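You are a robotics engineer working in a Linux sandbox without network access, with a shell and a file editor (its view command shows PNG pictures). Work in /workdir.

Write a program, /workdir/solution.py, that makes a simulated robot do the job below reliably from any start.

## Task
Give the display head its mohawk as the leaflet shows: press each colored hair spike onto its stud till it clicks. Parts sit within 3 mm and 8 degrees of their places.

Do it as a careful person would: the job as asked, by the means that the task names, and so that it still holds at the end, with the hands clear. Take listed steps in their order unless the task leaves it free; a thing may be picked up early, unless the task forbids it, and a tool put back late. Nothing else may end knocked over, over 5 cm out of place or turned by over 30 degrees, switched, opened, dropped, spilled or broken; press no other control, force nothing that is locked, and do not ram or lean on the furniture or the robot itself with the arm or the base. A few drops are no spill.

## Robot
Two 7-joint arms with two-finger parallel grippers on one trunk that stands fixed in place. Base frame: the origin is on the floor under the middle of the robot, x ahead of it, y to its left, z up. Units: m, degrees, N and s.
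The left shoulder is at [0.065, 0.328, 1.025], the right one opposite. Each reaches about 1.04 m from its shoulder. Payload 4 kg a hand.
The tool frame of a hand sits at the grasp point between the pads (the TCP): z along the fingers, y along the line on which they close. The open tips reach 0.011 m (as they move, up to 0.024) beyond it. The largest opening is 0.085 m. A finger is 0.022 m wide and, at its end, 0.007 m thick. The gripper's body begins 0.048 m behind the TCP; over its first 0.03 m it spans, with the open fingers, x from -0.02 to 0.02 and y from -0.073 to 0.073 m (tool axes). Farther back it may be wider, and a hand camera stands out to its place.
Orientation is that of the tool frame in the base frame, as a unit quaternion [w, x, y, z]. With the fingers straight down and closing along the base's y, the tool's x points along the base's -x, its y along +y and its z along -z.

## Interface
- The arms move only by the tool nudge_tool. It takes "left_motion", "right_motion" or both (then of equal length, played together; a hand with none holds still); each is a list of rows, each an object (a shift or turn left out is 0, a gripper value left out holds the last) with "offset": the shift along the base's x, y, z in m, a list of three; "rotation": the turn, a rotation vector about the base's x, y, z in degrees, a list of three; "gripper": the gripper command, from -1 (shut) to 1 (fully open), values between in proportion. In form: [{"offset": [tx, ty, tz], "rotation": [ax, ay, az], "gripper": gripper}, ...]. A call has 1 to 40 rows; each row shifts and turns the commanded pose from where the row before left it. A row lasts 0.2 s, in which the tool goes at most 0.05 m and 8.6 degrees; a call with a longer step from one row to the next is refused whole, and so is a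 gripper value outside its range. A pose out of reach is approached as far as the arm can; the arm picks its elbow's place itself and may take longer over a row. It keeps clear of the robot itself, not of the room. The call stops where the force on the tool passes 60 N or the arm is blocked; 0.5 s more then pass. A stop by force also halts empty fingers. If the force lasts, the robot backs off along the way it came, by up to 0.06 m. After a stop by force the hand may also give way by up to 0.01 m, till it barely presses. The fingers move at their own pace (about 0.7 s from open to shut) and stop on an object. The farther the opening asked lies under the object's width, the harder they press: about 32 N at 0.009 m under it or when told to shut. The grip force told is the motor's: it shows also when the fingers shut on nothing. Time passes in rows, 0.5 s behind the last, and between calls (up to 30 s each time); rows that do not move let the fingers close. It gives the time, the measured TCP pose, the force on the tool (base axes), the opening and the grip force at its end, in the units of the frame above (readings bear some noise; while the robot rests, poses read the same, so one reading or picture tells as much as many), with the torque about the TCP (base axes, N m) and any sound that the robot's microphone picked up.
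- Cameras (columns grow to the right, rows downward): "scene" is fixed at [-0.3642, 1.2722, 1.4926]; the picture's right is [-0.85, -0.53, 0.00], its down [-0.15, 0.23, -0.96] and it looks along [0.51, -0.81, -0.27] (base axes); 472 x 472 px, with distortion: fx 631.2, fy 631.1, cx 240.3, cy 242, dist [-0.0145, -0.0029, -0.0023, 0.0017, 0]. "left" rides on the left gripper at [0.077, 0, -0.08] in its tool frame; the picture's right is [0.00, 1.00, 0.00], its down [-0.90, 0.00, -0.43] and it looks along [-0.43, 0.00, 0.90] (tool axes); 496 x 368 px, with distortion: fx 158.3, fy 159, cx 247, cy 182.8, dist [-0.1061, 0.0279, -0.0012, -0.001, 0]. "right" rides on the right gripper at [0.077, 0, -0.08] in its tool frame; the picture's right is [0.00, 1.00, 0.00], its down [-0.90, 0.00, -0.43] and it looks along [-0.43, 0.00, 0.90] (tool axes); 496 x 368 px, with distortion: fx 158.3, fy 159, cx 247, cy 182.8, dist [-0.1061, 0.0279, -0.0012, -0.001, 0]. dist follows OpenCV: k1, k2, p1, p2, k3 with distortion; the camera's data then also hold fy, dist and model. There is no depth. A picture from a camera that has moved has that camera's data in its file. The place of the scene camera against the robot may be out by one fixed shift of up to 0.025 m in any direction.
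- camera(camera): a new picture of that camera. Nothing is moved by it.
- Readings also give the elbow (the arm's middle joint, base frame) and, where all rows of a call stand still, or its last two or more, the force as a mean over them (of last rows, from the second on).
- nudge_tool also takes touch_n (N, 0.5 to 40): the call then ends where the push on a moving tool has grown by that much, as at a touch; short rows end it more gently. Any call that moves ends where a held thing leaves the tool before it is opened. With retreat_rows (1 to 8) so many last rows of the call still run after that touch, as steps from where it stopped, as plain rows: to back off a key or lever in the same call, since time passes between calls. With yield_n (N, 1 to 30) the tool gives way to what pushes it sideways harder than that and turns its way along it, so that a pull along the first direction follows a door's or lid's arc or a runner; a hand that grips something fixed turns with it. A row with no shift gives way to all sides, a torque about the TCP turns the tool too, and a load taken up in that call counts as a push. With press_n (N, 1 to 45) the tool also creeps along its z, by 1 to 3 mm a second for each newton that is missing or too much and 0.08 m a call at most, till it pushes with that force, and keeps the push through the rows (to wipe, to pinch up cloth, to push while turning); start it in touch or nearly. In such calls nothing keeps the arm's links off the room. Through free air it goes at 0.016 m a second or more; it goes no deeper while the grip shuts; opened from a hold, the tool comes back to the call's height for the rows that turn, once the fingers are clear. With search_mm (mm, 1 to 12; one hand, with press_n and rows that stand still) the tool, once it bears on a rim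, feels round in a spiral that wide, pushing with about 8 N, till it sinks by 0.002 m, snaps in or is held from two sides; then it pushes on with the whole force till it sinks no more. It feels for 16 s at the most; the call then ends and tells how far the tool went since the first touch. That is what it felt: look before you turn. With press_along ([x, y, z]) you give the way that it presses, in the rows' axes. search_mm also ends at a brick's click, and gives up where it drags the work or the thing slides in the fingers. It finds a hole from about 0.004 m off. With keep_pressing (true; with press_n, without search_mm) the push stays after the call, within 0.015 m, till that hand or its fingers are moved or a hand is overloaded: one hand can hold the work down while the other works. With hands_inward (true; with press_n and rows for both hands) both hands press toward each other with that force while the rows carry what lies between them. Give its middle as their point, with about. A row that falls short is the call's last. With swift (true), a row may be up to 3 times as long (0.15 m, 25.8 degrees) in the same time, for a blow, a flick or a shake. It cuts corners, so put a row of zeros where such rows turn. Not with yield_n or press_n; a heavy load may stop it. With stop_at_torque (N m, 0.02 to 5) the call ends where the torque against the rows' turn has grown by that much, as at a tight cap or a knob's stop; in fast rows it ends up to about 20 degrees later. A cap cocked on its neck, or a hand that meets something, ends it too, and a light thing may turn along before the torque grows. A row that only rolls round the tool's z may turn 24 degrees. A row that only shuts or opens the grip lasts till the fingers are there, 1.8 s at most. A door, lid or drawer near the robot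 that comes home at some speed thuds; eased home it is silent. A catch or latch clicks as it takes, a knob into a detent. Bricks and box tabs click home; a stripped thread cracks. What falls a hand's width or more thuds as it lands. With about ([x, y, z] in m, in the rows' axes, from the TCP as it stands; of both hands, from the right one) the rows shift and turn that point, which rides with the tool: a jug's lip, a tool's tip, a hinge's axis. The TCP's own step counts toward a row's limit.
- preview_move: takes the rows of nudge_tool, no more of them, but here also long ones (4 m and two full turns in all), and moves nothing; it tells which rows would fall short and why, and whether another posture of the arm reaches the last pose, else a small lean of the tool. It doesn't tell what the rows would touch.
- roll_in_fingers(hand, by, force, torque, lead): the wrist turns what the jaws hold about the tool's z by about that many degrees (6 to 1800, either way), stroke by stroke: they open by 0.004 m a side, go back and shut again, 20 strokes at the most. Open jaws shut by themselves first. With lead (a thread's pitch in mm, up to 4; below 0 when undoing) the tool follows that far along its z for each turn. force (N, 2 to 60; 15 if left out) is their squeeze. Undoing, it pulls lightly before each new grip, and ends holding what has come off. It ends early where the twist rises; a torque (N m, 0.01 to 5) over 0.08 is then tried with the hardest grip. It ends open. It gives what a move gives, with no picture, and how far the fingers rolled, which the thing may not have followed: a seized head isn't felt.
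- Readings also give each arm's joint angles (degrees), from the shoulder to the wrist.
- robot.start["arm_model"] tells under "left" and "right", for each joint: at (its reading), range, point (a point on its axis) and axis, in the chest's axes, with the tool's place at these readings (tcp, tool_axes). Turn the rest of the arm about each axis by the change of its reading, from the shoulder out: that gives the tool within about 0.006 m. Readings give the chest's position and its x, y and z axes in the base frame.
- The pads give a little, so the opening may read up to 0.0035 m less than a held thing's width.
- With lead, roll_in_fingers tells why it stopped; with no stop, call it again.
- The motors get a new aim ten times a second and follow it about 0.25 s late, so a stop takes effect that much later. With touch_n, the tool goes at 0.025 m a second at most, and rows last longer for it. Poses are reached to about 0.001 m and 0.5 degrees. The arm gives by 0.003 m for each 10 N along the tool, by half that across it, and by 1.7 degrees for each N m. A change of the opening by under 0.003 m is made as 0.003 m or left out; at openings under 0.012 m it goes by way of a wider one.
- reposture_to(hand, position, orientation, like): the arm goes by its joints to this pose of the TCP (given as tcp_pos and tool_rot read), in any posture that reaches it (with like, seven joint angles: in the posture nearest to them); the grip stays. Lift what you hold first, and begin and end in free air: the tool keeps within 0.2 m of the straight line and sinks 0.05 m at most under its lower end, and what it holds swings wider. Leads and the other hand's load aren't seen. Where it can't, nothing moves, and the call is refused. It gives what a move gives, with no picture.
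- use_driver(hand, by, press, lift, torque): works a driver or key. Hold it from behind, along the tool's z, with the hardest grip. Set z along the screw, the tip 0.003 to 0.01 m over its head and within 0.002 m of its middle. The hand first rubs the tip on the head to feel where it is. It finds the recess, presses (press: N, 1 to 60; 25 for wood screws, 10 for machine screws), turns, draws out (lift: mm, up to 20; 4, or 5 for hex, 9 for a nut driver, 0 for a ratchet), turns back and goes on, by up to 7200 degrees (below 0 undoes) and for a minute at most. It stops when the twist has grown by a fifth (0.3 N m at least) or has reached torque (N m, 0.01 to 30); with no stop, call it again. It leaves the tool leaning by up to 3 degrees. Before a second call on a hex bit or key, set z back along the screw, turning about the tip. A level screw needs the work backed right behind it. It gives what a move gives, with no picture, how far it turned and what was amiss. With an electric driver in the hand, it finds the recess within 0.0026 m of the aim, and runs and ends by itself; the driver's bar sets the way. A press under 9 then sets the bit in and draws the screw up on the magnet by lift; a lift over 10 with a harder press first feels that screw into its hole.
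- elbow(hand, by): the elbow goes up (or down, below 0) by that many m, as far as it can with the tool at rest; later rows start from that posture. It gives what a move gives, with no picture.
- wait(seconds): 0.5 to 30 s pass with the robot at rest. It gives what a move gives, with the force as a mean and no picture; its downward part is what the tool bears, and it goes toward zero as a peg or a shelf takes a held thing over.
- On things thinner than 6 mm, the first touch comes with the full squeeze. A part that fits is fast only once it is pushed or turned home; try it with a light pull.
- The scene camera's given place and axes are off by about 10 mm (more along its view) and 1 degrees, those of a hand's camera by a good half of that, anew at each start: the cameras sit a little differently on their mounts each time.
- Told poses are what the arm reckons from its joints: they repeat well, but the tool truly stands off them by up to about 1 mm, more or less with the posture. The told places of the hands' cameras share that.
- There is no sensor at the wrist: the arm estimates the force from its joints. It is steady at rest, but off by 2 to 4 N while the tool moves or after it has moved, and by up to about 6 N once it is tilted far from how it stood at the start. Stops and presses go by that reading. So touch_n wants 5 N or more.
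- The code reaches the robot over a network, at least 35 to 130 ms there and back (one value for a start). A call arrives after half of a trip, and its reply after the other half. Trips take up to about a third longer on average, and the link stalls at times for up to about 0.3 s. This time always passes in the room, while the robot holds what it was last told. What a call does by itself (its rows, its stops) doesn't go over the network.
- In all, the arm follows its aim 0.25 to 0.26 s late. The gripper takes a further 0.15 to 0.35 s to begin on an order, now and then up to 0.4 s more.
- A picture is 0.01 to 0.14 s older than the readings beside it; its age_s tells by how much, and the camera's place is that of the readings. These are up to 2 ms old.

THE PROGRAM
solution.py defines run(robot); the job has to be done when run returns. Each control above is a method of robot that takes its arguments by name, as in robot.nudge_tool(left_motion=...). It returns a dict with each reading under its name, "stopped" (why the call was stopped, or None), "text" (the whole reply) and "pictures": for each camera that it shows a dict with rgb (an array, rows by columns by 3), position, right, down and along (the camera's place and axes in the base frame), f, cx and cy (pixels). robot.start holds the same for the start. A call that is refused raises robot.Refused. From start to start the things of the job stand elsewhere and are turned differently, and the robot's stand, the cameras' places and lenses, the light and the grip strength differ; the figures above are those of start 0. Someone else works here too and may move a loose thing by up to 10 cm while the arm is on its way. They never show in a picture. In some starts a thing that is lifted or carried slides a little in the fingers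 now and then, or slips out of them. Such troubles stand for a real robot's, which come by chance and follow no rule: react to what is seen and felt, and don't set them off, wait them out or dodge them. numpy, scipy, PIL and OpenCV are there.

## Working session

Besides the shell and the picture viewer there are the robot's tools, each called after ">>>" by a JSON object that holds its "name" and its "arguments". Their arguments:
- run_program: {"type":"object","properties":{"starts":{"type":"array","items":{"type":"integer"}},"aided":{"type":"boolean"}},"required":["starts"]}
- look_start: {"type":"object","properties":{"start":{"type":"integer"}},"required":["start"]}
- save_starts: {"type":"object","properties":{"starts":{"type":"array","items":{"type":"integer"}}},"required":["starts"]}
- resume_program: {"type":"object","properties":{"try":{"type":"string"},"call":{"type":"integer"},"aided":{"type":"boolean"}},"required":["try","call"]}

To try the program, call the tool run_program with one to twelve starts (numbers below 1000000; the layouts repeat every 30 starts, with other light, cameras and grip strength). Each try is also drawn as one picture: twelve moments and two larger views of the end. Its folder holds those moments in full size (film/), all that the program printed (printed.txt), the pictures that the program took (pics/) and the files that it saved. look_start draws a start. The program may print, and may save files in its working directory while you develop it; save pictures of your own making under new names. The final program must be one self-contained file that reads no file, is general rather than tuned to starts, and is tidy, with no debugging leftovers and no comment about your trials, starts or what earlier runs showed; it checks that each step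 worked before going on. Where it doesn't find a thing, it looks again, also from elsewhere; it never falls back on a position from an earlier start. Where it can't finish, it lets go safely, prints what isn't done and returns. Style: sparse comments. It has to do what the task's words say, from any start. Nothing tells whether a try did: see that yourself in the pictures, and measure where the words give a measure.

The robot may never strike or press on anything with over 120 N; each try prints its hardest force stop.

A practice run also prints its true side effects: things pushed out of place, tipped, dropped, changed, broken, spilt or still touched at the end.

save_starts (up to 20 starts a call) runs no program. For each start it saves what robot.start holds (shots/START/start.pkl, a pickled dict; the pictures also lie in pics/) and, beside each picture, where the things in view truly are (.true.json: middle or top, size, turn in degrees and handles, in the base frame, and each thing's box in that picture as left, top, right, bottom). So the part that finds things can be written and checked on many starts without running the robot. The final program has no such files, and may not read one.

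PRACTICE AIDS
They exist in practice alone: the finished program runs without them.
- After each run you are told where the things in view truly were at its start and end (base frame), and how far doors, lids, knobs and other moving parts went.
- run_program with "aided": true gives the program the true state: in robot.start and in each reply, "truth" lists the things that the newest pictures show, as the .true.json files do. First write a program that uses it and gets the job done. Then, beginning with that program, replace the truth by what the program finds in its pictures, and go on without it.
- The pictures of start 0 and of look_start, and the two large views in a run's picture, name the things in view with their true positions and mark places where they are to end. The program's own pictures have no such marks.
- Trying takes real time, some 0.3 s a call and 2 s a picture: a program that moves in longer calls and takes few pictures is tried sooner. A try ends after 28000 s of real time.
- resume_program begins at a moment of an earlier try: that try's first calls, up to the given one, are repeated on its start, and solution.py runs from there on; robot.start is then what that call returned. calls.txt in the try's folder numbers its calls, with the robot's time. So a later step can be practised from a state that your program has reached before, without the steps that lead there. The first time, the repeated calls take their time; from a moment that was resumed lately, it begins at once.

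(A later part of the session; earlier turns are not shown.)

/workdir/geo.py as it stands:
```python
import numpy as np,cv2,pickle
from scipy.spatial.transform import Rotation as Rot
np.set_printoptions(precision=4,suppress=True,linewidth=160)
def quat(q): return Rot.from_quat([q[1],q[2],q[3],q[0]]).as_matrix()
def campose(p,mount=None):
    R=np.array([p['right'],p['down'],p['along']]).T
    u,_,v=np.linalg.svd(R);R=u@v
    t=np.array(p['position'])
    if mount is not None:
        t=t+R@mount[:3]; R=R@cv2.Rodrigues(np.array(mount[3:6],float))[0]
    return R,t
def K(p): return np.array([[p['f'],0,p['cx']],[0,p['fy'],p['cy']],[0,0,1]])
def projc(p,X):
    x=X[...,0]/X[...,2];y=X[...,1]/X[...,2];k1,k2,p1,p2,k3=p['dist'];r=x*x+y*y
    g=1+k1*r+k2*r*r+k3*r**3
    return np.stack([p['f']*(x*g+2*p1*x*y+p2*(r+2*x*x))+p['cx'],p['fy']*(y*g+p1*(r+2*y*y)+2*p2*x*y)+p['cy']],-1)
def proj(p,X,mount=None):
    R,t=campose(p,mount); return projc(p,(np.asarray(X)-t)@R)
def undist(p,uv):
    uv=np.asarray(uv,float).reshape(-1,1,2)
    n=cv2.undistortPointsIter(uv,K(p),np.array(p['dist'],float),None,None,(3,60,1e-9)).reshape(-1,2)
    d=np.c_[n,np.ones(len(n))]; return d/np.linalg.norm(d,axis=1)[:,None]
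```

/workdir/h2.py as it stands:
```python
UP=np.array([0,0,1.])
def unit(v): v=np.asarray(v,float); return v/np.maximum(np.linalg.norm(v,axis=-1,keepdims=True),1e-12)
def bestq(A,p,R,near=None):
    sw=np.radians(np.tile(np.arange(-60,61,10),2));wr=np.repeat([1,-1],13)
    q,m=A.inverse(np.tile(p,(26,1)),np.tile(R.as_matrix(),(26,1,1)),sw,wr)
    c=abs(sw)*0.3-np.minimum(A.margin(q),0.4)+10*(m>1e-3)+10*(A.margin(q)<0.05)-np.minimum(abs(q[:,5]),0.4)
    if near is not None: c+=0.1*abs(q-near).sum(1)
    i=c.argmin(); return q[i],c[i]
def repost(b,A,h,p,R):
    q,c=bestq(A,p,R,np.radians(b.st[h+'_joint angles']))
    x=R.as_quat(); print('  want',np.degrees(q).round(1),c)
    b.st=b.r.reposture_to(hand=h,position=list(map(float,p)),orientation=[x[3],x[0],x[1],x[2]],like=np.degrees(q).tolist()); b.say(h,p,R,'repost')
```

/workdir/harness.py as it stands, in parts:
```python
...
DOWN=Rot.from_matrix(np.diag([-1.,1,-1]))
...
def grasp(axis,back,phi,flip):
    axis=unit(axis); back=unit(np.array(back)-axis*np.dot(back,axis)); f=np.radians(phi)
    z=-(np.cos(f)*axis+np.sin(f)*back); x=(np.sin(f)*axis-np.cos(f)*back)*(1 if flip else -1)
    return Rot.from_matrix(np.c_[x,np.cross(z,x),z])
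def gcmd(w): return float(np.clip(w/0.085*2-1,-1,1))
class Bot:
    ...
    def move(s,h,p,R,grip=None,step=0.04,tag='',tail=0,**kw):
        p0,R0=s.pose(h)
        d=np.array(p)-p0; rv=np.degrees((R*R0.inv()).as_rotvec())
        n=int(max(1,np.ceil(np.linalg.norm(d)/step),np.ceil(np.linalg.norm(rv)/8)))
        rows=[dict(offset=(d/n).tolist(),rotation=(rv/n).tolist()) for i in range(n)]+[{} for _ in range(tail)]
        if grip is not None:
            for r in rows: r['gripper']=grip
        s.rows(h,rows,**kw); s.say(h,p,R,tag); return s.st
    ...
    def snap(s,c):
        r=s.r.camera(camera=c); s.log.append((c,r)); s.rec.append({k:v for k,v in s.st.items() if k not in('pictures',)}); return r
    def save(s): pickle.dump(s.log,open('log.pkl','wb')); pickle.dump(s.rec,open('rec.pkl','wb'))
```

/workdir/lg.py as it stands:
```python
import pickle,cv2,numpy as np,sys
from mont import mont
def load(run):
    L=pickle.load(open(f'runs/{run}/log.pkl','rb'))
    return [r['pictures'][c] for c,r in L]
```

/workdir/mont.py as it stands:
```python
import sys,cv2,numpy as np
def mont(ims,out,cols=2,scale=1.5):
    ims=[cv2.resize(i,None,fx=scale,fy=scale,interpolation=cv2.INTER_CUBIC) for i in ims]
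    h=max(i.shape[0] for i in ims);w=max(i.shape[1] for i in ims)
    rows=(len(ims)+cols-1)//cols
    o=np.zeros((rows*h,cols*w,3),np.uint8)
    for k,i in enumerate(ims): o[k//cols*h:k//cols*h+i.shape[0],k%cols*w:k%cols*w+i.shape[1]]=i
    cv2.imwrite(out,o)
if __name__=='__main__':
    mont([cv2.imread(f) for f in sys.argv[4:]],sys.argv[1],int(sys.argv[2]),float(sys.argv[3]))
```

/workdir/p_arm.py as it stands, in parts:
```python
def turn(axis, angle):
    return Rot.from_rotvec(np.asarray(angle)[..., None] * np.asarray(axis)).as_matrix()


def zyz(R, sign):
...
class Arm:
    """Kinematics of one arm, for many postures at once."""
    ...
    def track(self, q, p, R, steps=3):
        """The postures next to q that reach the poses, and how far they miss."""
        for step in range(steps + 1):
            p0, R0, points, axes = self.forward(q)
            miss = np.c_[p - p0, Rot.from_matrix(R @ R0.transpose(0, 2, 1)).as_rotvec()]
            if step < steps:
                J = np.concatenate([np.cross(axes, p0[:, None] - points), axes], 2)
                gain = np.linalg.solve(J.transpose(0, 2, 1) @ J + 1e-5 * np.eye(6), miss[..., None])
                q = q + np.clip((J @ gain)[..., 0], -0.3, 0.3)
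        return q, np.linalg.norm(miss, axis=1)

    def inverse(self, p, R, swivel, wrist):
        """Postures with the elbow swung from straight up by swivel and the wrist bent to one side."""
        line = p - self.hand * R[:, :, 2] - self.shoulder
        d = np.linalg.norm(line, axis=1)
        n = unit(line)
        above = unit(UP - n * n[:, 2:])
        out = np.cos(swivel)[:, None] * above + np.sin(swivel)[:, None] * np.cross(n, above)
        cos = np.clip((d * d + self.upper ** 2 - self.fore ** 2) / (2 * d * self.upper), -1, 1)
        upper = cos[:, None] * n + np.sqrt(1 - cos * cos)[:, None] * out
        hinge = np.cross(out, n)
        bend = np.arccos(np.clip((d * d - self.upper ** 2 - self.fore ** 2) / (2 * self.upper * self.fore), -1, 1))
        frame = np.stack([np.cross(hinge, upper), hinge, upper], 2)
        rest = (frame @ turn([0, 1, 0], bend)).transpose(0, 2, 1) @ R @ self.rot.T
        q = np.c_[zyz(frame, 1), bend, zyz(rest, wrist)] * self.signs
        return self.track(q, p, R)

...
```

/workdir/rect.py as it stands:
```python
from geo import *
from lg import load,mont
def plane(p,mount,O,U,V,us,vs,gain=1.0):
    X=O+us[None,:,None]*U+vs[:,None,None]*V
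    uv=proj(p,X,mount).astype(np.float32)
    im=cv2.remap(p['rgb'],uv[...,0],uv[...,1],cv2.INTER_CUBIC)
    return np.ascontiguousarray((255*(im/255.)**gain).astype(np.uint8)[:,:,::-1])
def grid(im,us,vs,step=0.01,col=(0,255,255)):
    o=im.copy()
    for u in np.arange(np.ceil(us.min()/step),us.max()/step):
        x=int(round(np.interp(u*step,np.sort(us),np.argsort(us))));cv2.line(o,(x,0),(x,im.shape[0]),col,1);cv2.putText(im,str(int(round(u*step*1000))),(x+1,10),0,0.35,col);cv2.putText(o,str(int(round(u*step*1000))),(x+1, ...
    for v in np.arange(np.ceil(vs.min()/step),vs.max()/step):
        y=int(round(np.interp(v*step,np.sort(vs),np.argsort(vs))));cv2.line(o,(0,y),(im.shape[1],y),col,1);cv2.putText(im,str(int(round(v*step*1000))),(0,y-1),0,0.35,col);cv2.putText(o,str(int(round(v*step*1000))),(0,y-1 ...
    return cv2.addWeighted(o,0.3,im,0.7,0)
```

```bash
cd /workdir; cat runs/010_start12/printed.txt | cut -c1-500
```

```text
start pos [-0.6   1.43 10.95] F [-0.19  0.02  1.77] 0.0223 None ['taken']
(0, 0) above pos [-0.6   1.4  11.05] F [-0.09  0.08  1.9 ] 0.0223 None []
    mid pos [-0.75  0.37  3.05] F [ 2.38 -1.43  0.11] 0.0223 None []
    down pos [-0.77  0.29  0.43] F [ 0.1  -2.5   9.06] 0.0223 None []
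(1.5, 0) above pos [ 0.8   1.06 11.06] F [0.71 0.04 1.99] 0.0223 None []
    mid pos [0.76 0.29 6.88] F [-0.59 -0.93  6.18] 0.0223 None []
    down pos [0.56 0.22 6.03] F [-1.23 -0.09 14.54] 0.0228 None []
(-1.5, 0) above pos [-2.02  0.41 10.97] F [2.12 0.72 1.35] 0.0228 None []
    mid pos [-0.74  0.28  6.26] F [ 3.43 -0.1   6.32] 0.0228 None []
    down pos [-0.67 -0.03  0.44] F [ 2.53 -0.53  7.86] 0.0228 None []
(0, 1.5) above pos [-0.29  2.15 10.95] F [0.71 0.25 0.9 ] 0.0228 None []
    mid pos [-0.16  0.48  2.26] F [ 1.57 -1.96 -0.15] 0.0228 None []
    down pos [-0.36  0.53  0.29] F [ 0.28 -3.45  6.92] 0.0228 None []
(0, -1.5) above pos [-0.85 -1.7  10.26] F [1.32 0.77 0.85] 0.0228 None []
    mid pos [-0.56 -0.8   6.05] F [2.97 2.64 5.13] 0.0228 None []
    down pos [-0.58 -0.25  0.48] F [0.86 1.35 8.29] 0.0228 None []
(2.5, 0) above pos [ 2.27 -0.22 10.37] F [0.11 0.4  0.43] 0.0223 None []
    mid pos [ 1.05 -0.39  6.69] F [-1.69 -1.37  6.68] 0.0228 None []
    down pos [ 0.63  0.18 -0.02] F [-1.65  0.42  9.17] 0.0223 None []
(-2.5, 0) above pos [-2.54 -0.89 10.81] F [1.71 0.27 1.85] 0.0223 None []
    mid pos [-3.16 -1.24  8.11] F [ 0.82 -1.26  8.69] 0.0223 None []
    down pos [-3.56 -1.4   7.96] F [-1.54 -1.7  19.07] 0.0223 None []
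(0, 2.5) above pos [-0.51  0.99 10.31] F [ 0.9  -0.08  0.6 ] 0.0223 None []
    mid pos [0.54 0.07 1.83] F [4.03 1.43 1.66] 0.0223 None []
    down pos [0.33 0.45 0.16] F [ 4.62 -1.02  8.34] 0.0223 None []
(0, -2.5) above pos [-0.2  -4.48 10.51] F [ 1.4  -0.33  0.32] 0.0223 None []
    mid pos [-0.71 -4.17  8.  ] F [ 0.72 -1.41  8.13] 0.0223 None []
    down pos [-1.01 -4.33  7.85] F [-1.64 -2.24 19.54] 0.0223 None []
(3.5, 0) above pos [ 3.03 -2.41  9.96] F [0.71 0.07 1.16] 0.0223 None []
    mid pos [ 3.32 -2.62  7.4 ] F [ 0.22 -1.47  8.73] 0.0223 None []
    down pos [ 3.01 -2.78  7.25] F [-0.46 -3.1  19.19] 0.0223 None []
(-3.5, 0) above pos [-4.47 -2.78 10.27] F [2.52 0.91 0.68] 0.0223 None []
    mid pos [-3.98 -2.59  8.14] F [-0.96 -0.12  9.54] 0.0223 None []
    down pos [-4.38 -2.84  7.96] F [-2.91 -0.2  19.4 ] 0.0223 None []
(0, 3.5) above pos [-0.62  0.59  9.88] F [ 1.18 -1.08  0.42] 0.0223 None []
    mid pos [0.24 0.06 2.24] F [4.85 1.94 2.74] 0.0223 None []
    down pos [ 0.13  0.22 -0.11] F [ 1.94 -0.3  10.  ] 0.0223 None []
(0, -3.5) above pos [-0.74 -6.49  9.93] F [1.71 0.41 1.37] 0.0223 None []
    mid pos [ 0.04 -7.23  7.74] F [2.05 0.04 9.17] 0.0223 None []
    down pos [-0.26 -7.3   7.62] F [-0.75 -2.04 18.04] 0.0223 None []
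above pos [ 3.31 -3.7   9.38] F [0.61 0.7  0.41] 0.0223 None []
search pos [1.63 0.28 0.32] F [ 1.91 -0.25  2.22] 0.0223 stopped in row 3 (right hand): it sank and bears again, or is held from two sides; the commanded pose is now the measured one ['the right tool went since the first touch: [-0.0017, 0.0022, -0.0081]', 'stopped in row 3 (right hand): it sank and bears again, or is held from two sides; the commanded pose is now the measured one']
136.6
rest pos [1.63 0.28 0.32] F [ 1.61 -0.15  2.24] 0.0223 None []
```

```bash
cd /workdir; cat harness.py h2.py p_arm.py > solution.py; cat >> solution.py <<'E'
def run(robot):
    b=Bot(robot); A={h:Arm(robot.start,h) for h in ('left','right')}
    P=np.array([0.45,0.12,1.06])
    Rz=lambda a:Rot.from_euler('z',a,degrees=True)
    repost(b,A['left'],'left',P,Rz(0)*DOWN)
    b.move('left',P,DOWN,grip=gcmd(0.023),tail=4)
    R=grasp(UP,[0,-1,0],64.5,False)
    cam=lambda y,z:P+[0,y,z]-R.apply([0.077,0,-0.08])
    repost(b,A['right'],'right',cam(-0.24,0.05),R); b.snap('right')
    b.move('right',cam(-0.22,0.06),R); b.snap('right')
    b.move('left',P,Rz(90)*DOWN); b.snap('right')
    b.move('left',P,Rz(90)*DOWN,grip=1,tail=4); b.snap('right')
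    b.move('right',cam(-0.26,0.0),R); b.snap('right')
    b.move('left',P,Rz(90)*DOWN,grip=gcmd(0.023),tail=4)
    b.move('right',cam(-0.12,-0.03),grasp(UP,[0,-1,0],64.5,False)) if 0 else None
    R=grasp(UP,[0,-1,0],90,False)
    b.move('right',cam(-0.14,-0.03),R); b.snap('right')
    b.save()
E
python3 - <<'E'
from solution import *
st=pickle.load(open('shots/12/start.pkl','rb'))
A=Arm(st,'right');P=np.array([0.45,0.12,1.06])
for ph in (64.5,90):
    R=grasp(UP,[0,-1,0],ph,False)
    cam=lambda y,z:P+[0,y,z]-R.apply([0.077,0,-0.08])
    for a in ((-.24,.05),(-.14,-.03)):
        q,c=bestq(A,cam(*a),R);print(cam(*a),np.degrees(q),c)
E
```

```text
[ 0.45 -0.01  1.15] [  5.15  15.98   0.06 102.79 -69.36  73.9  -65.34] -0.8
[0.45 0.09 1.07] [ 19.1   24.92   0.04 106.59 -81.55  59.61 -55.15] -0.8
[ 0.45 -0.04  1.19] [ -2.97  23.68   0.05 111.61 -87.87  92.14 -44.67] -0.8
[0.45 0.06 1.11] [ 11.56  33.71   0.04 114.78 -99.88  84.03 -31.  ] -0.8
```

>>> {"name": "run_program", "arguments": {"starts": [12]}}

```text
start 12: the program ran to its end; ended at 22 s after 15 calls; force stops 0; side effects: none; picture: runs/011_start12/film.png
truly, at the start (base frame, m): display head middle [0.653, -0.022, 0.849], turned -89.0 degrees; purple hair spike middle [0.668, -0.193, 0.775], turned -79.0 degrees; green hair spike middle [0.655, 0.236, 0.781], turned -99.0 degrees; red hair spike middle [0.525, -0.225, 0.786], turned -62.0 degrees; yellow hair spike middle [0.66, 0.14, 0.788], turned -90.0 degrees; blue hair spike middle [0.531, 0.032, 0.786], turned -75.0 degrees; pink hair spike middle [0.594, -0.168, 0.781], turned -72.0 degrees; orange hair spike middle [0.747, 0.208, 0.775], turned -100.0 degrees; filter cap middle [0.648, 0.453, 0.901], turned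 -89.0 degrees
truly, at the end (base frame, m): display head middle [0.653, -0.022, 0.849], turned -89.0 degrees; purple hair spike middle [0.668, -0.193, 0.775], turned -79.0 degrees; green hair spike middle [0.655, 0.236, 0.781], turned -99.0 degrees; red hair spike middle [0.525, -0.225, 0.786], turned -62.0 degrees; yellow hair spike middle [0.66, 0.14, 0.788], turned -90.0 degrees; blue hair spike middle [0.531, 0.032, 0.786], turned -75.0 degrees; pink hair spike middle [0.594, -0.168, 0.781], turned -72.0 degrees; orange hair spike middle [0.747, 0.208, 0.775], turned -100.0 degrees; filter cap middle [0.648, 0.453, 0.901], turned -89.0 degrees; cracked fan middle [0.679, 0.294, 0.75], turned -89.0 degrees
  want [ 11.7  20.3 -23.9  80.8   8.2  80.6 144.3] -0.6370396430148889
repost left t 1.6 err [-0.4 -0.4 -0.4] [0.23 0.23 0.11] F [1.0, -0.1, 0.4] w 0.0852 0.1 None [11.0, 20.7, -25.3, 80.7, 8.9, 80.9, 143.5] []
 left t 3.2 err [0.4 0.7 0.1] [-0.11 -0.11 -0.23] F [1.2, 0.1, 2.4] w 0.0228 0.1 None [10.6, 20.4, -25.5, 80.9, 8.7, 80.5, 144.2] []
  want [  5.2  16.    0.  102.7 110.7 -73.9 114.5] -0.1944007354413254
repost right t 12.2 err [-0.3  -0.46 -0.16] [-0.04  0.09 -0.14] F [1.9, 1.4, 1.1] w 0.0852 0.1 None [3.6, 16.0, -2.0, 102.7, 111.1, -73.3, 114.1] []
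 right t 13.2 err [0.6  1.04 0.74] [ 0.18 -0.22  0.05] F [0.4, 0.5, 0.5] w 0.0852 0.0 None [5.7, 15.8, -3.1, 101.0, 110.5, -71.3, 111.7] []
 left t 16.2 err [ 0.1 -0.7  0.5] [0.24 0.08 0.16] F [0.3, 2.0, 0.6] w 0.0228 0.0 None [22.0, 19.1, -9.1, 80.8, 3.2, 80.5, 58.6] []
 left t 17.9 err [ 0.  -0.2  0.2] [-0.   -0.32  0.08] F [0.1, 1.0, 0.9] w 0.0852 0.1 None [21.8, 18.7, -9.2, 81.4, 3.1, 79.9, 58.9] []
 right t 19.0 err [ 0.3  -0.56 -0.66] [0.32 0.   0.  ] F [1.9, -0.4, 1.4] w 0.0852 0.0 None [0.7, 19.9, -1.8, 108.2, 109.5, -72.6, 124.7] []
 left t 20.7 err [ 0.5  0.1 -0.8] [-0.32  0.    0.08] F [1.2, 0.3, 2.4] w 0.0228 0.0 None [21.4, 18.9, -9.2, 81.4, 2.7, 79.8, 59.3] []
 right t 22.1 err [ 0.1  0.  -0.1] [-0.11  0.34  0.23] F [3.0, 0.3, 0.3] w 0.0852 0.0 None [4.1, 34.4, -10.4, 114.1, 82.4, -78.4, 149.2] []
```

```bash
cd /workdir; python3 - <<'E'
from rect import *
P=load('011_start12');m,dv=pickle.load(open('tmp/mount_005_start12.pkl','rb'))
O=np.array([0.45,0.12,1.06])
us=np.arange(-0.11,0.09,0.0004);vs=np.arange(0.26,-0.04,-0.0004)
ims=[grid(plane(P[i],m,O,np.array([1.,0,0]),np.array([0,0,1.]),us,vs,0.5),us,vs,0.02) for i in (1,2,3)]
mont(ims,'tmp/a.png',3,1)
us=np.arange(-0.07,0.07,0.00015);vs=np.arange(0.08,-0.04,-0.00015)
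cv2.imwrite('tmp/b.png',grid(plane(P[5],m,O-[0,.011,0],np.array([1.,0,0]),np.array([0,0,1.]),us,vs,0.5),us,vs,0.01))
E
```

```text
(no output)
```

View /workdir/tmp/a.png

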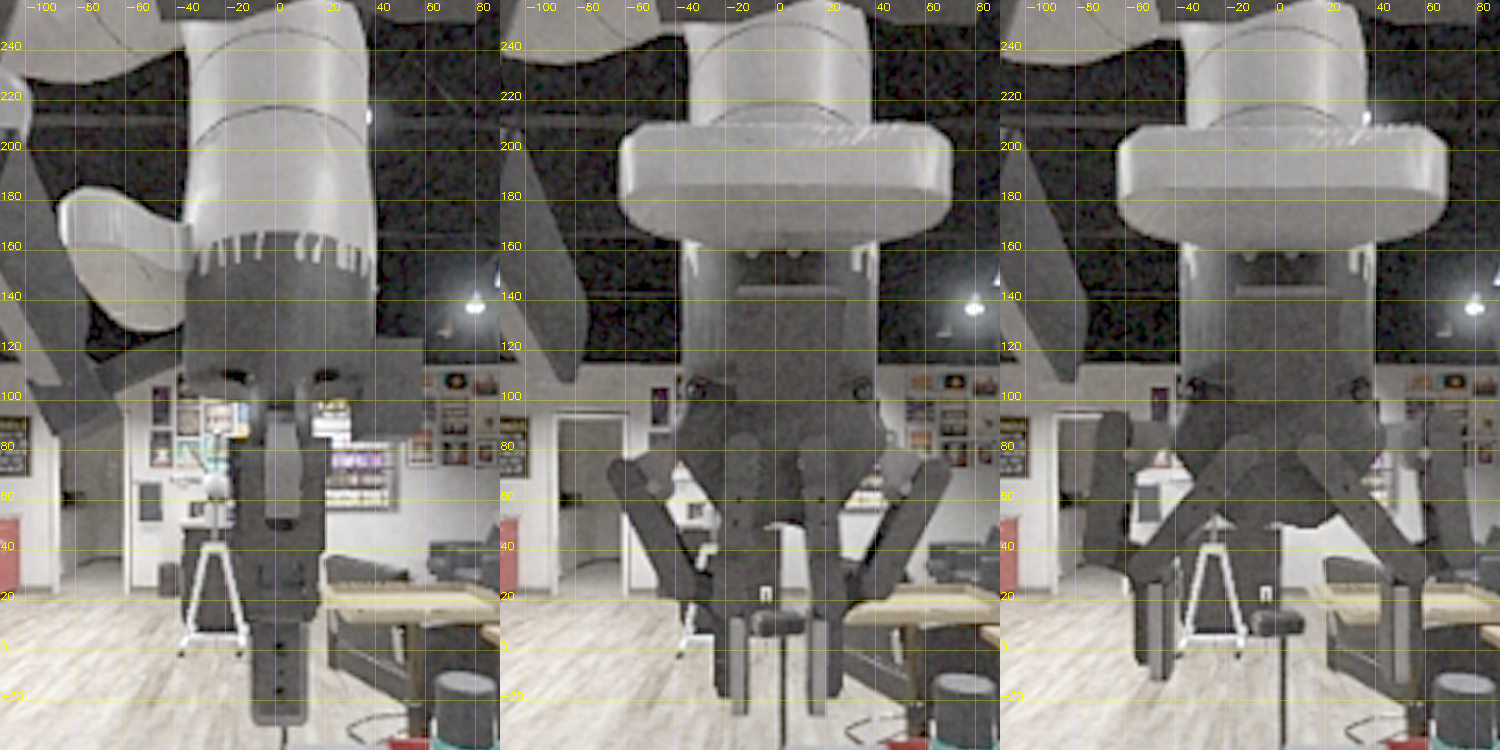

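View /workdir/tmp/b.png

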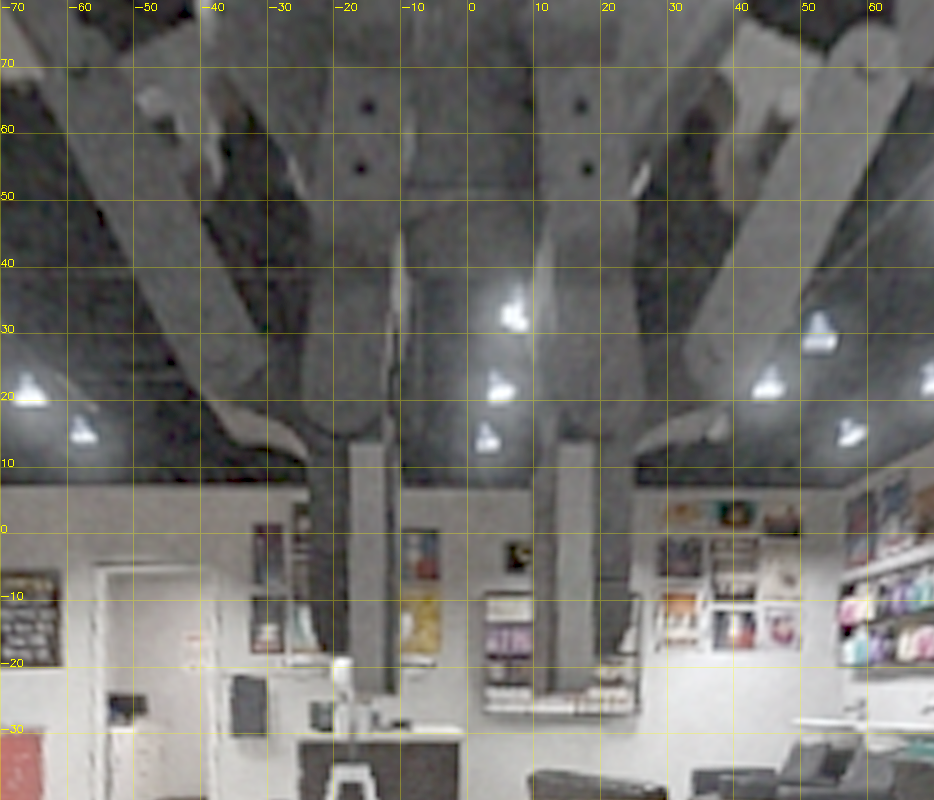

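```bash
cd /workdir; python3 - <<'E'
from rect import *
ims=[]
st=pickle.load(open('shots/10/start.pkl','rb'))
us=np.arange(0.7,-0.7,-0.002);vs=np.arange(1.1,-0.3,-0.002)
Z=np.array([0,0,.74]);X=np.array([1.,0,0]);Y=np.array([0,1.,0])
ims.append(grid(plane(st['pictures']['scene'],None,Z,Y,X,us,vs,0.7),us,vs,0.1))
st=pickle.load(open('shots/4/start.pkl','rb'))
ims.append(grid(plane(st['pictures']['right'],None,Z,Y,X,us,vs,0.7),us,vs,0.1))
st=pickle.load(open('shots/18/start.pkl','rb'))
us=np.arange(0.7,-0.7,-0.002);vs=np.arange(1.9,0.5,-0.002)
ims.append(grid(plane(st['pictures']['scene'],None,np.zeros(3),Y,Z/.74,us,vs,0.7),us,vs,0.1))
st=pickle.load(open('shots/15/start.pkl','rb'))
ims.append(grid(plane(st['pictures']['scene'],None,np.zeros(3),X,Z/.74,us,vs,0.7),us,vs,0.1))
mont(ims,'tmp/a.png',2,1)
E
```

```text
(no output)
```

View /workdir/tmp/a.png

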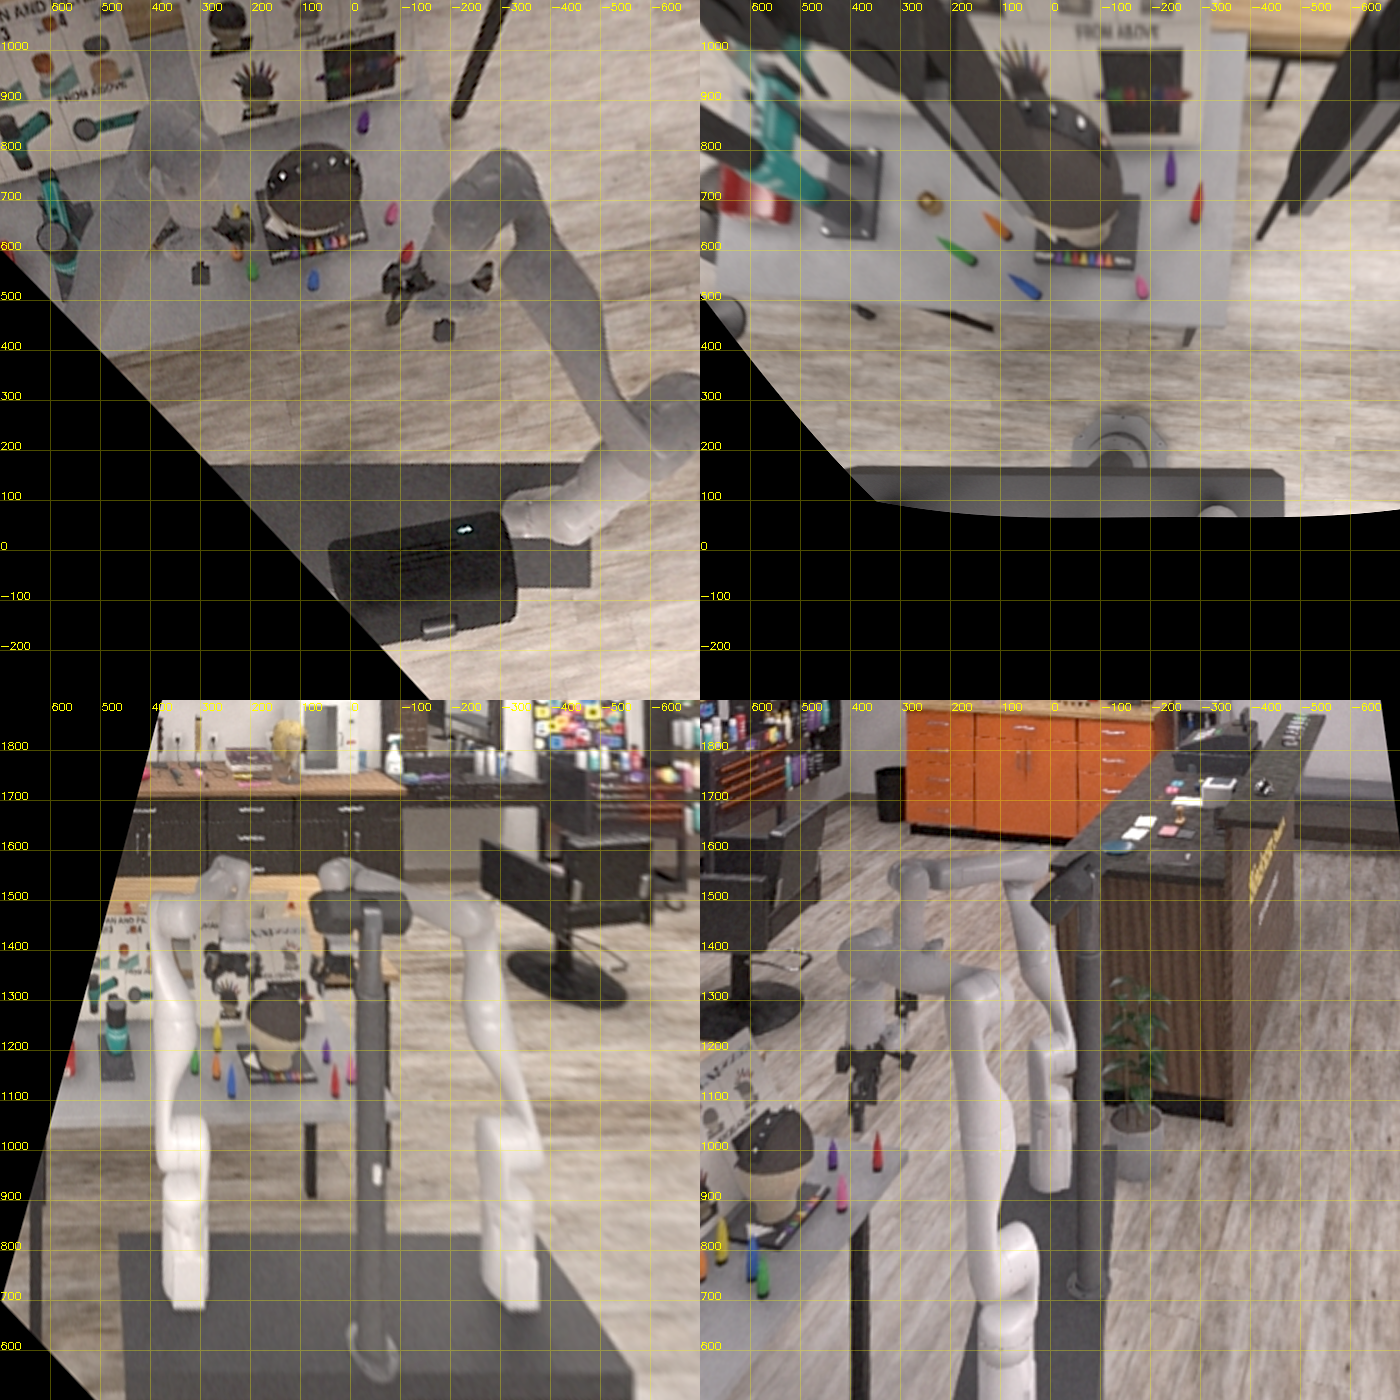

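```bash
cd /workdir; cat > fithead.py <<'E'
from rect import *
from scipy.optimize import least_squares
from scipy.ndimage import map_coordinates
P=load('005_start12')+load('004_start12');m,dv=pickle.load(open('tmp/mount_005_start12.pkl','rb'))
def outline(c,H,ax,eye,n=120):
    M=H*ax; e=np.linalg.solve(M,eye-c); d=np.linalg.norm(e); e/=d
    u=np.cross(e,[0.01,1,0.02]);u/=np.linalg.norm(u);v=np.cross(e,u);t=np.linspace(0,2*np.pi,n,endpoint=False)[:,None]
    L=e/d+np.sqrt(1-1/d**2)*(u*np.cos(t)+v*np.sin(t))
    return c+L@M.T,L*ax
if __name__=='__main__':
    H=Rot.from_euler('z',1,degrees=True).as_matrix();c=np.array([0.653,-0.022,0.8625])
    ims=[]
    for i in (0,1,4,6,7,13,16,19,20):
        p=P[i];R,t=campose(p,m)
        X,L=outline(c,H,np.array([.076,.095,.095]),t)
        uv=proj(p,X,m);s=3
        im=cv2.resize((255*(p['rgb'][:,:,::-1]/255.)**.7).astype(np.uint8),None,fx=s,fy=s,interpolation=cv2.INTER_CUBIC)
        for a in uv: cv2.circle(im,tuple(np.round((a+.5)*s-.5).astype(int)),1,(0,0,255),-1)
        B=np.array([[x*.075,y*.1,z] for x in(-1,1) for y in (-1,1) for z in (0,.016)])@H.T+[.653,-.022,.74]
        for a in proj(p,B,m): cv2.circle(im,tuple(np.round((a+.5)*s-.5).astype(int)),2,(0,255,0),-1)
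        cx,cy=((uv.mean(0))*s).astype(int);cx=np.clip(cx,300,im.shape[1]-300);cy=np.clip(cy,300,im.shape[0]-300)
        ims.append(im[cy-300:cy+300,cx-300:cx+300])
    mont(ims,'tmp/a.png',3,1)
E
python3 fithead.py
```

```text
(no output)
```

View /workdir/tmp/a.png

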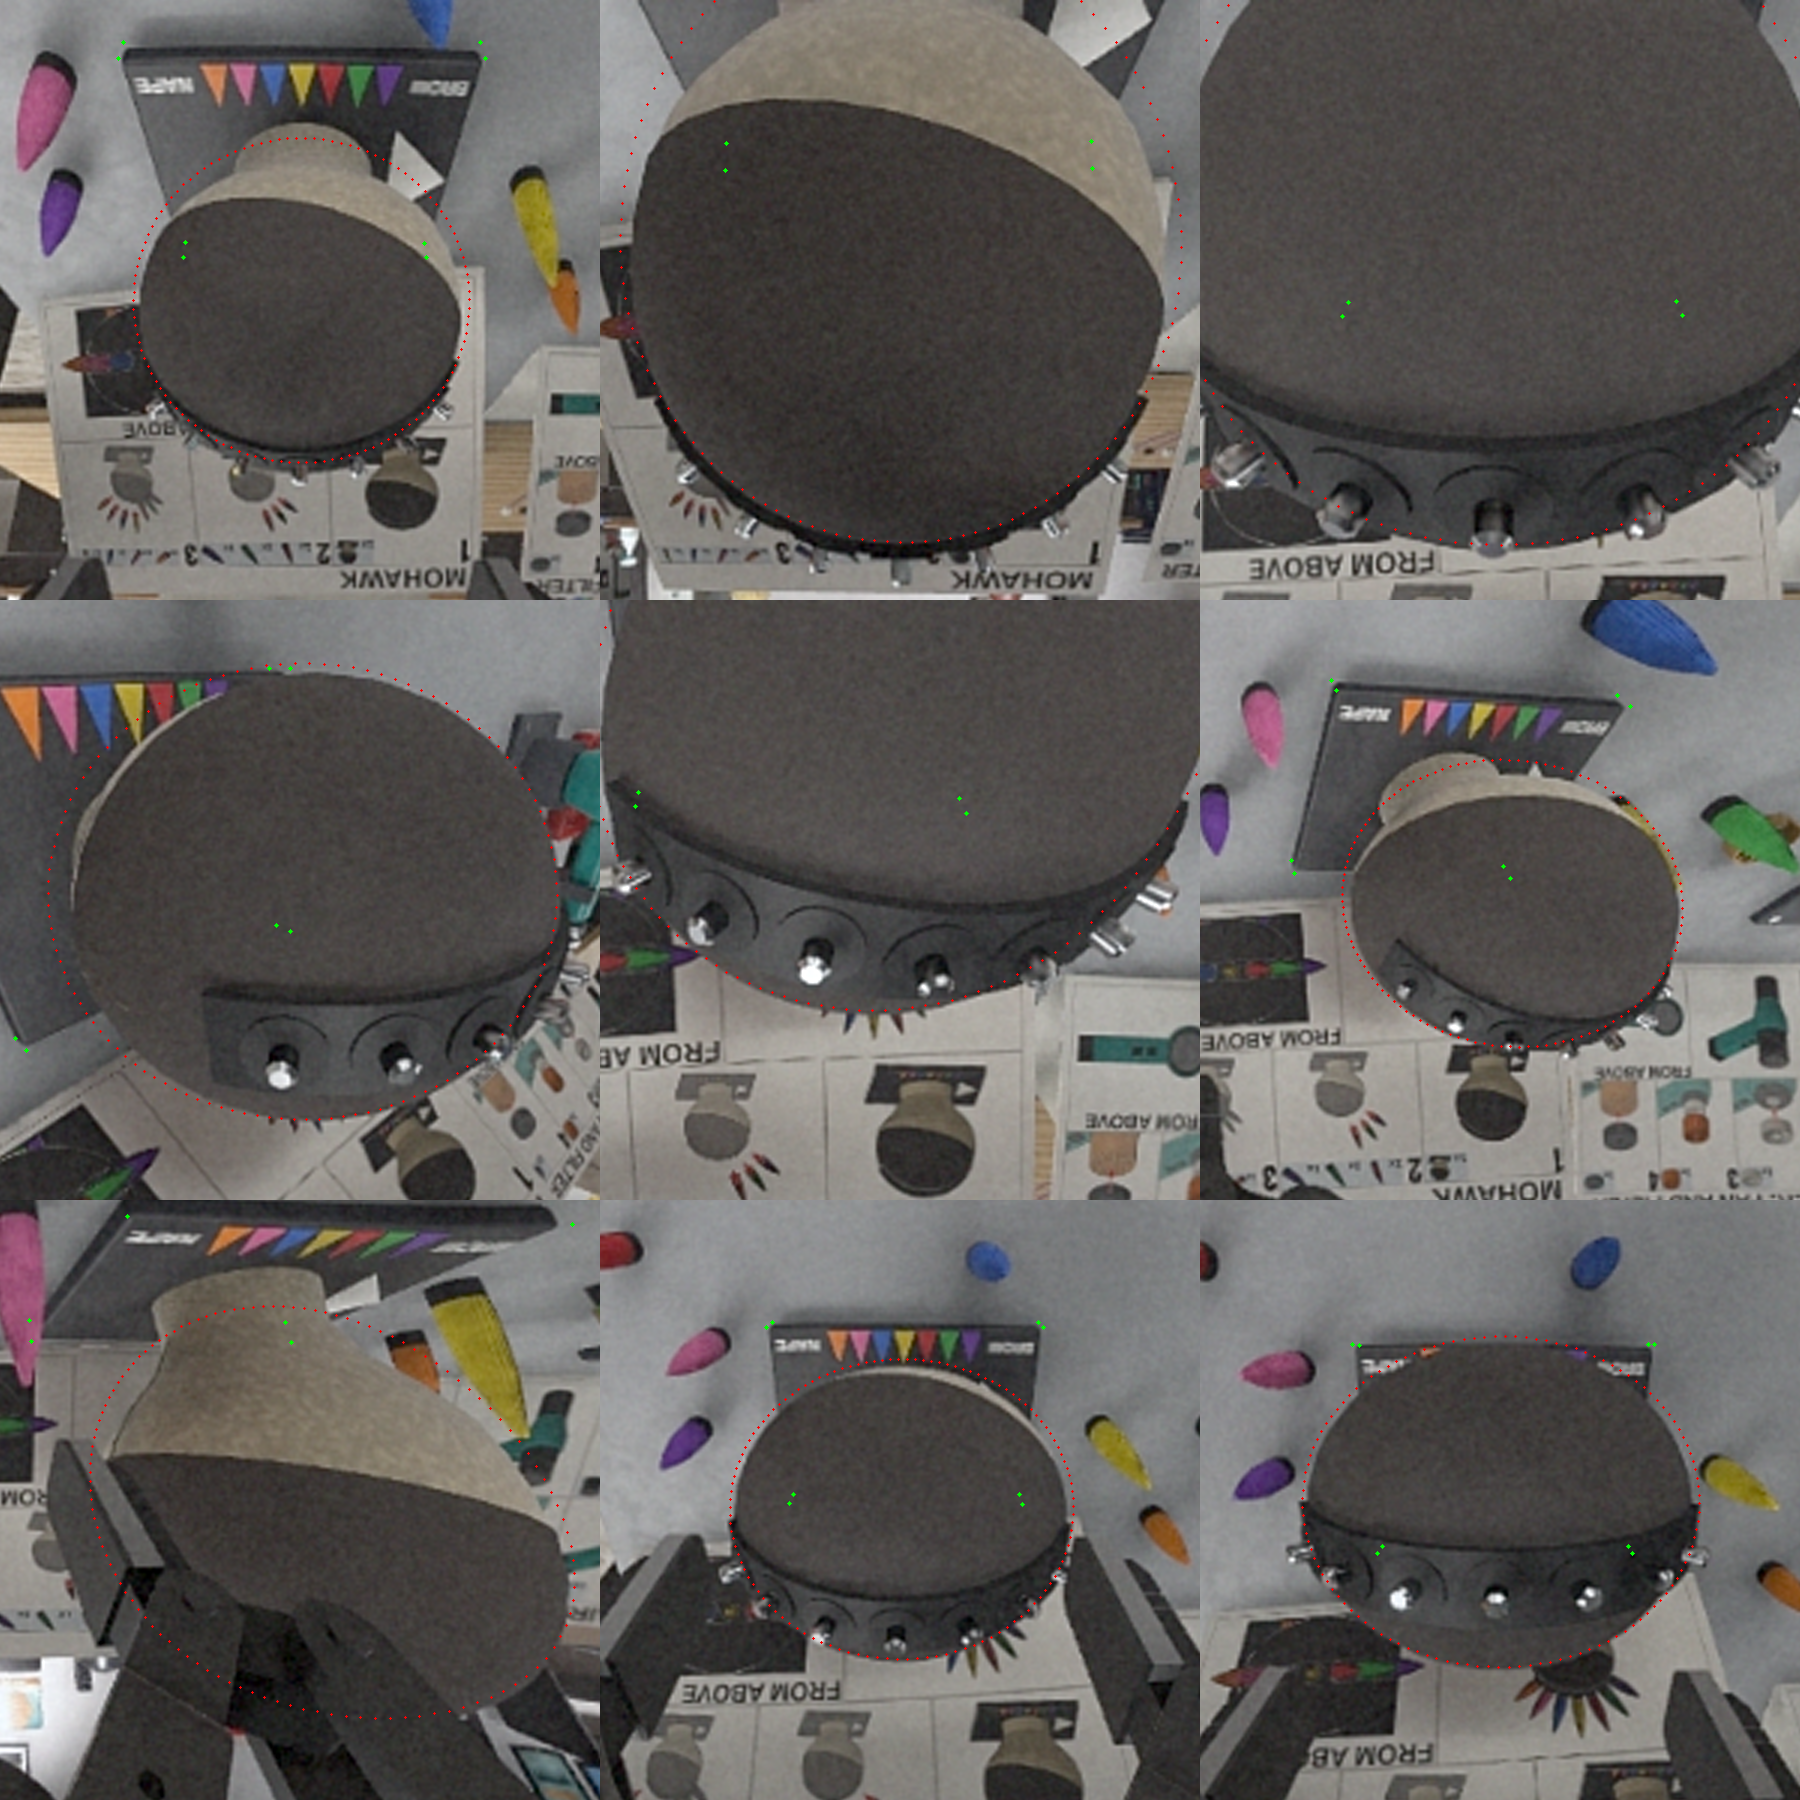

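```bash
cd /workdir; mkdir -p parts; cat > parts/0_top.py <<'E'
"""Press the seven hair spikes onto the display head's studs, in the steps of the leaflet."""
import itertools

import cv2
import numpy as np
from scipy import ndimage, optimize
from scipy.sparse import csgraph
from scipy.spatial.transform import Rotation as Rot

UP = np.array([0.0, 0.0, 1.0])
SIDE = {"left": 1, "right": -1}

# The leaflet: the colours from brow to nape, and its two steps with spikes.
COLOURS = ("purple", "green", "red", "yellow", "blue", "pink", "orange")
STEPS = (COLOURS[:3], COLOURS[3:])
LENGTH = dict(zip(COLOURS, (0.070, 0.082, 0.092, 0.096, 0.092, 0.082, 0.070)))
COLLAR = 0.010

# The head's frame: origin under its middle, x away from the colour key, y to the brow.
TABLE = 0.74
PLINTH = np.array([0.075, 0.100, 0.016])
SKULL = np.array([0.076, 0.095, 0.095])
SKULL_Z = 0.1225
SEAT_RADIUS = 0.100
STUD_PITCH = np.radians(16)


def unit(v):
    v = np.asarray(v, float)
    return v / np.maximum(np.linalg.norm(v, axis=-1, keepdims=True), 1e-12)


def norm(v):
    return np.linalg.norm(v, axis=-1)


def spike_radius(colour, height):
    part = (np.asarray(height) - COLLAR) / (LENGTH[colour] - COLLAR)
    return np.interp(part, [0, 0.12, 0.25, 0.37, 0.49, 0.61, 0.73, 0.85, 1],
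                     [0.0116, 0.0117, 0.0114, 0.0108, 0.0099, 0.0085, 0.0066, 0.0044, 0.0015])


def tool_frame(axis, back, lean, camera_up=True):
    """The tool leaning from axis towards back by lean degrees, closing across both."""
    back = unit(back - axis * np.sum(back * axis, -1, keepdims=True))
    c, s = np.cos(np.radians(lean)), np.sin(np.radians(lean))
    z = -(c * axis + s * back)
    x = (s * axis - c * back) * (1 if camera_up else -1)
    return np.stack([x, np.cross(z, x), z], -1)


E
cp p_arm.py parts/1_arm.py; python3 - <<'E'
s=open('/workdir/parts/1_arm.py').read()
s=s.replace("def turn(axis, angle):\n    return Rot.from_rotvec(np.asarray(angle)[..., None] * np.asarray(axis)).as_matrix()",
"""def turn(axis, angle):
    cross = np.cross(np.eye(3), axis)
    angle = np.asarray(angle)[..., None, None]
    return np.eye(3) + np.sin(angle) * cross + (1 - np.cos(angle)) * (cross @ cross)""")
s=s.replace("np.linalg.norm(miss, axis=1)","norm(miss)").replace("np.linalg.norm(line, axis=1)","norm(line)")
open('/workdir/parts/1_arm.py','w').write(s+"\n\n")
E
cat > parts/2_world.py <<'E'
def hand_balls(opening):
    """The gripper, its camera and the wrist as balls (x, y, z, radius) in the tool frame."""
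    y = 500 * opening
    tip = np.sqrt(57.5 ** 2 - (y - 5.5) ** 2) - 33
    half = [(x, y + 3.5, tip - z, 4.5) for x in (-7.5, 0, 7.5) for z in (3.5, 11, 18, 26, 34)]
    half += [(x, y + 9, tip - z, 4.5) for x in (-3, 3) for z in (10, 17, 24, 31)]
    half += [(-7, y + 7, tip - 43, 10), (7, y + 7, tip - 43, 10), (0, y + 20, tip - 46, 12)]
    for t in (0.25, 0.5, 0.75):
        half += [(x, y + 7 + t * (6 - y), tip - 44 - t * (33 + tip), 11) for x in (-11, 11)]
    for t in (0.1, 0.4, 0.7, 1):
        half.append((0, y + 26 + t * (32 - 0.9 * y), tip - 50 - 42 * t, 13))
    half += [(0, 16, -70, 25), (0, 38, -82, 17), (-42, 8, -97, 23), (-42, 8, -115, 23), (52, 28, -152, 29)]
    middle = [(0, 0, z, r) for z, r in ((-105, 45), (-135, 45), (-170, 46), (-205, 46), (-240, 48),
                                        (-275, 54), (-310, 62))]
    middle += [(83, 0, -100, 29), (52, 0, -112, 19), (52, 0, -152, 29)]
    return np.array(half + [(x, -y, z, r) for x, y, z, r in half] + middle) / 1000


def spike_balls(colour, foot, axis):
    heights = np.linspace(0.008, LENGTH[colour] - 0.002, 9)
    return np.c_[foot + heights[:, None] * axis, spike_radius(colour, heights) + 0.001]


def carry(balls, p, R):
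    return p[:, None] + balls[:, :3] @ R.transpose(0, 2, 1)


def link_balls(points):
    """Forearm and upper arm, from the joints' points."""
    t = np.array([0.25, 0.5, 0.75, 1.0])[:, None]
    wrist, elbow, shoulder = points[:, 5:6], points[:, 3:4], points[:, 1:2]
    return np.concatenate([wrist + t * (elbow - wrist), elbow + t[:3] * (shoulder - elbow)], 1), np.full(7, 0.06)


def box_distance(X, middle, half):
    d = np.abs(X - middle) - half
    return norm(np.maximum(d, 0)) + np.minimum(d.max(-1), 0)


def spike_distance(X, colour, foot, axis):
    height = (X - foot) @ axis
    inside = np.clip(height, 0, LENGTH[colour])
    aside = norm(X - foot - height[..., None] * axis) - spike_radius(colour, inside)
    return np.where(height == inside, aside, np.hypot(np.maximum(aside, 0), height - inside))


def trunk_distance(X):
    mirrored = np.stack([X[..., 0], np.abs(X[..., 1]), X[..., 2]], -1)
    return np.min([box_distance(X, [-0.07, 0, 1.1], [0.04, 0.04, 0.5]),
                   box_distance(X, [-0.02, 0, 1.51], [0.08, 0.12, 0.08]),
                   box_distance(X, [0.05, 0, 0.70], [0.14, 0.49, 0.06]),
                   box_distance(mirrored, [0.06, 0.33, 0.85], [0.03, 0.03, 0.12]) - 0.03], 0)


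class Head:
    def __init__(self, pose):
        self.pose = np.array(pose, float)
        self.origin, self.rot = self.pose[:3], turn(UP, self.pose[3])

    def place(self, X):
        return self.origin + np.asarray(X) @ self.rot.T

    def local(self, X):
        return (X - self.origin) @ self.rot

    def seat(self, colour):
        angle = (3 - COLOURS.index(colour)) * STUD_PITCH
        axis = self.rot @ [0, np.sin(angle), np.cos(angle)]
        return self.origin + SKULL_Z * UP + SEAT_RADIUS * axis, axis

    def distance(self, X):
        X = self.local(X)
        size = SKULL + 0.004
        d = X - SKULL_Z * UP
        r = np.maximum(norm(d / size), 1e-6)
        skull = r * (r - 1) / np.maximum(norm(d / size ** 2), 1e-6)
        return np.minimum(skull, box_distance(X, PLINTH[2] / 2 * UP, PLINTH * [1, 1, 0.5]))


class Clutter:
    """Distance to whatever else stands on the table, from a map of heights."""
    CORNER, CELL, SHAPE = np.array([0.2, -0.9, TABLE]), 0.01, (110, 180, 60)

    def __init__(self, heights):
        self.heights = heights
        filled = np.arange(self.SHAPE[2]) * self.CELL < heights[..., None]
        filled[-1, :, 0] = True
        self.field = (ndimage.distance_transform_edt(~filled) - ndimage.distance_transform_edt(filled)) * self.CELL

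    @classmethod
    def cells(cls):
        return cls.CORNER + np.stack([*np.indices(cls.SHAPE[:2]), np.zeros(cls.SHAPE[:2])], -1) * cls.CELL

    def distance(self, X):
        index = np.moveaxis((X - self.CORNER) / self.CELL, -1, 0)
        return ndimage.map_coordinates(self.field, index, order=1, mode="nearest") - self.CELL / 2


class World:
    """What is known of the table. Until the head is found, all over it is taken as filled."""

    def __init__(self):
        self.head = None
        self.loose = {}
        self.placed = set()
        self.clutter = Clutter(np.where(Clutter.cells()[..., 0] > 0.4, 0.27, 0))

    @property
    def table(self):
        return self.head.origin[2] if self.head else TABLE

    def spikes(self):
        return {**self.loose, **{colour: self.head.seat(colour) for colour in self.placed}}

    def fixed_distance(self, X):
        d = np.minimum(X[..., 2] - self.table, self.clutter.distance(X))
        return np.minimum(d, self.head.distance(X)) if self.head else d

    def distance(self, X):
        return np.min([self.fixed_distance(X)] + [spike_distance(X, colour, *pose)
                                                  for colour, pose in self.spikes().items()], 0)


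E
python3 - <<'E'
import sys
src=''.join(open(f'/workdir/parts/{n}').read() for n in ('0_top.py','1_arm.py','2_world.py'))
exec(src)
import pickle
from lg import *
from rect import *
P=load('011_start12');m,dv=pickle.load(open('tmp/mount_005_start12.pkl','rb'))
O=np.array([0.45,0.12,1.06]);D=np.diag([-1.,1,-1])
ims=[]
for i,w,a in ((1,.023,0),(2,.023,90),(3,.085,90)):
    R=turn(UP,np.radians(a))@D;B=hand_balls(w);X=O+B[:,:3]@R.T
    Rc,t=campose(P[i],m);uv=proj(P[i],X,m);r=B[:,3]/((X-t)@Rc)[:,2]*158
    s=4;im=cv2.resize((255*(P[i]['rgb'][:,:,::-1]/255.)**.5).astype(np.uint8),None,fx=s,fy=s,interpolation=cv2.INTER_CUBIC)
    for a,b in zip(uv,r): cv2.circle(im,tuple(np.round((a+.5)*s-.5).astype(int)),int(b*s),(0,0,255),1)
    ims.append(im[::-1,::-1][100:1000,650:1300])
mont(ims,'tmp/a.png',3,0.85)
E
```

```text
(no output)
```

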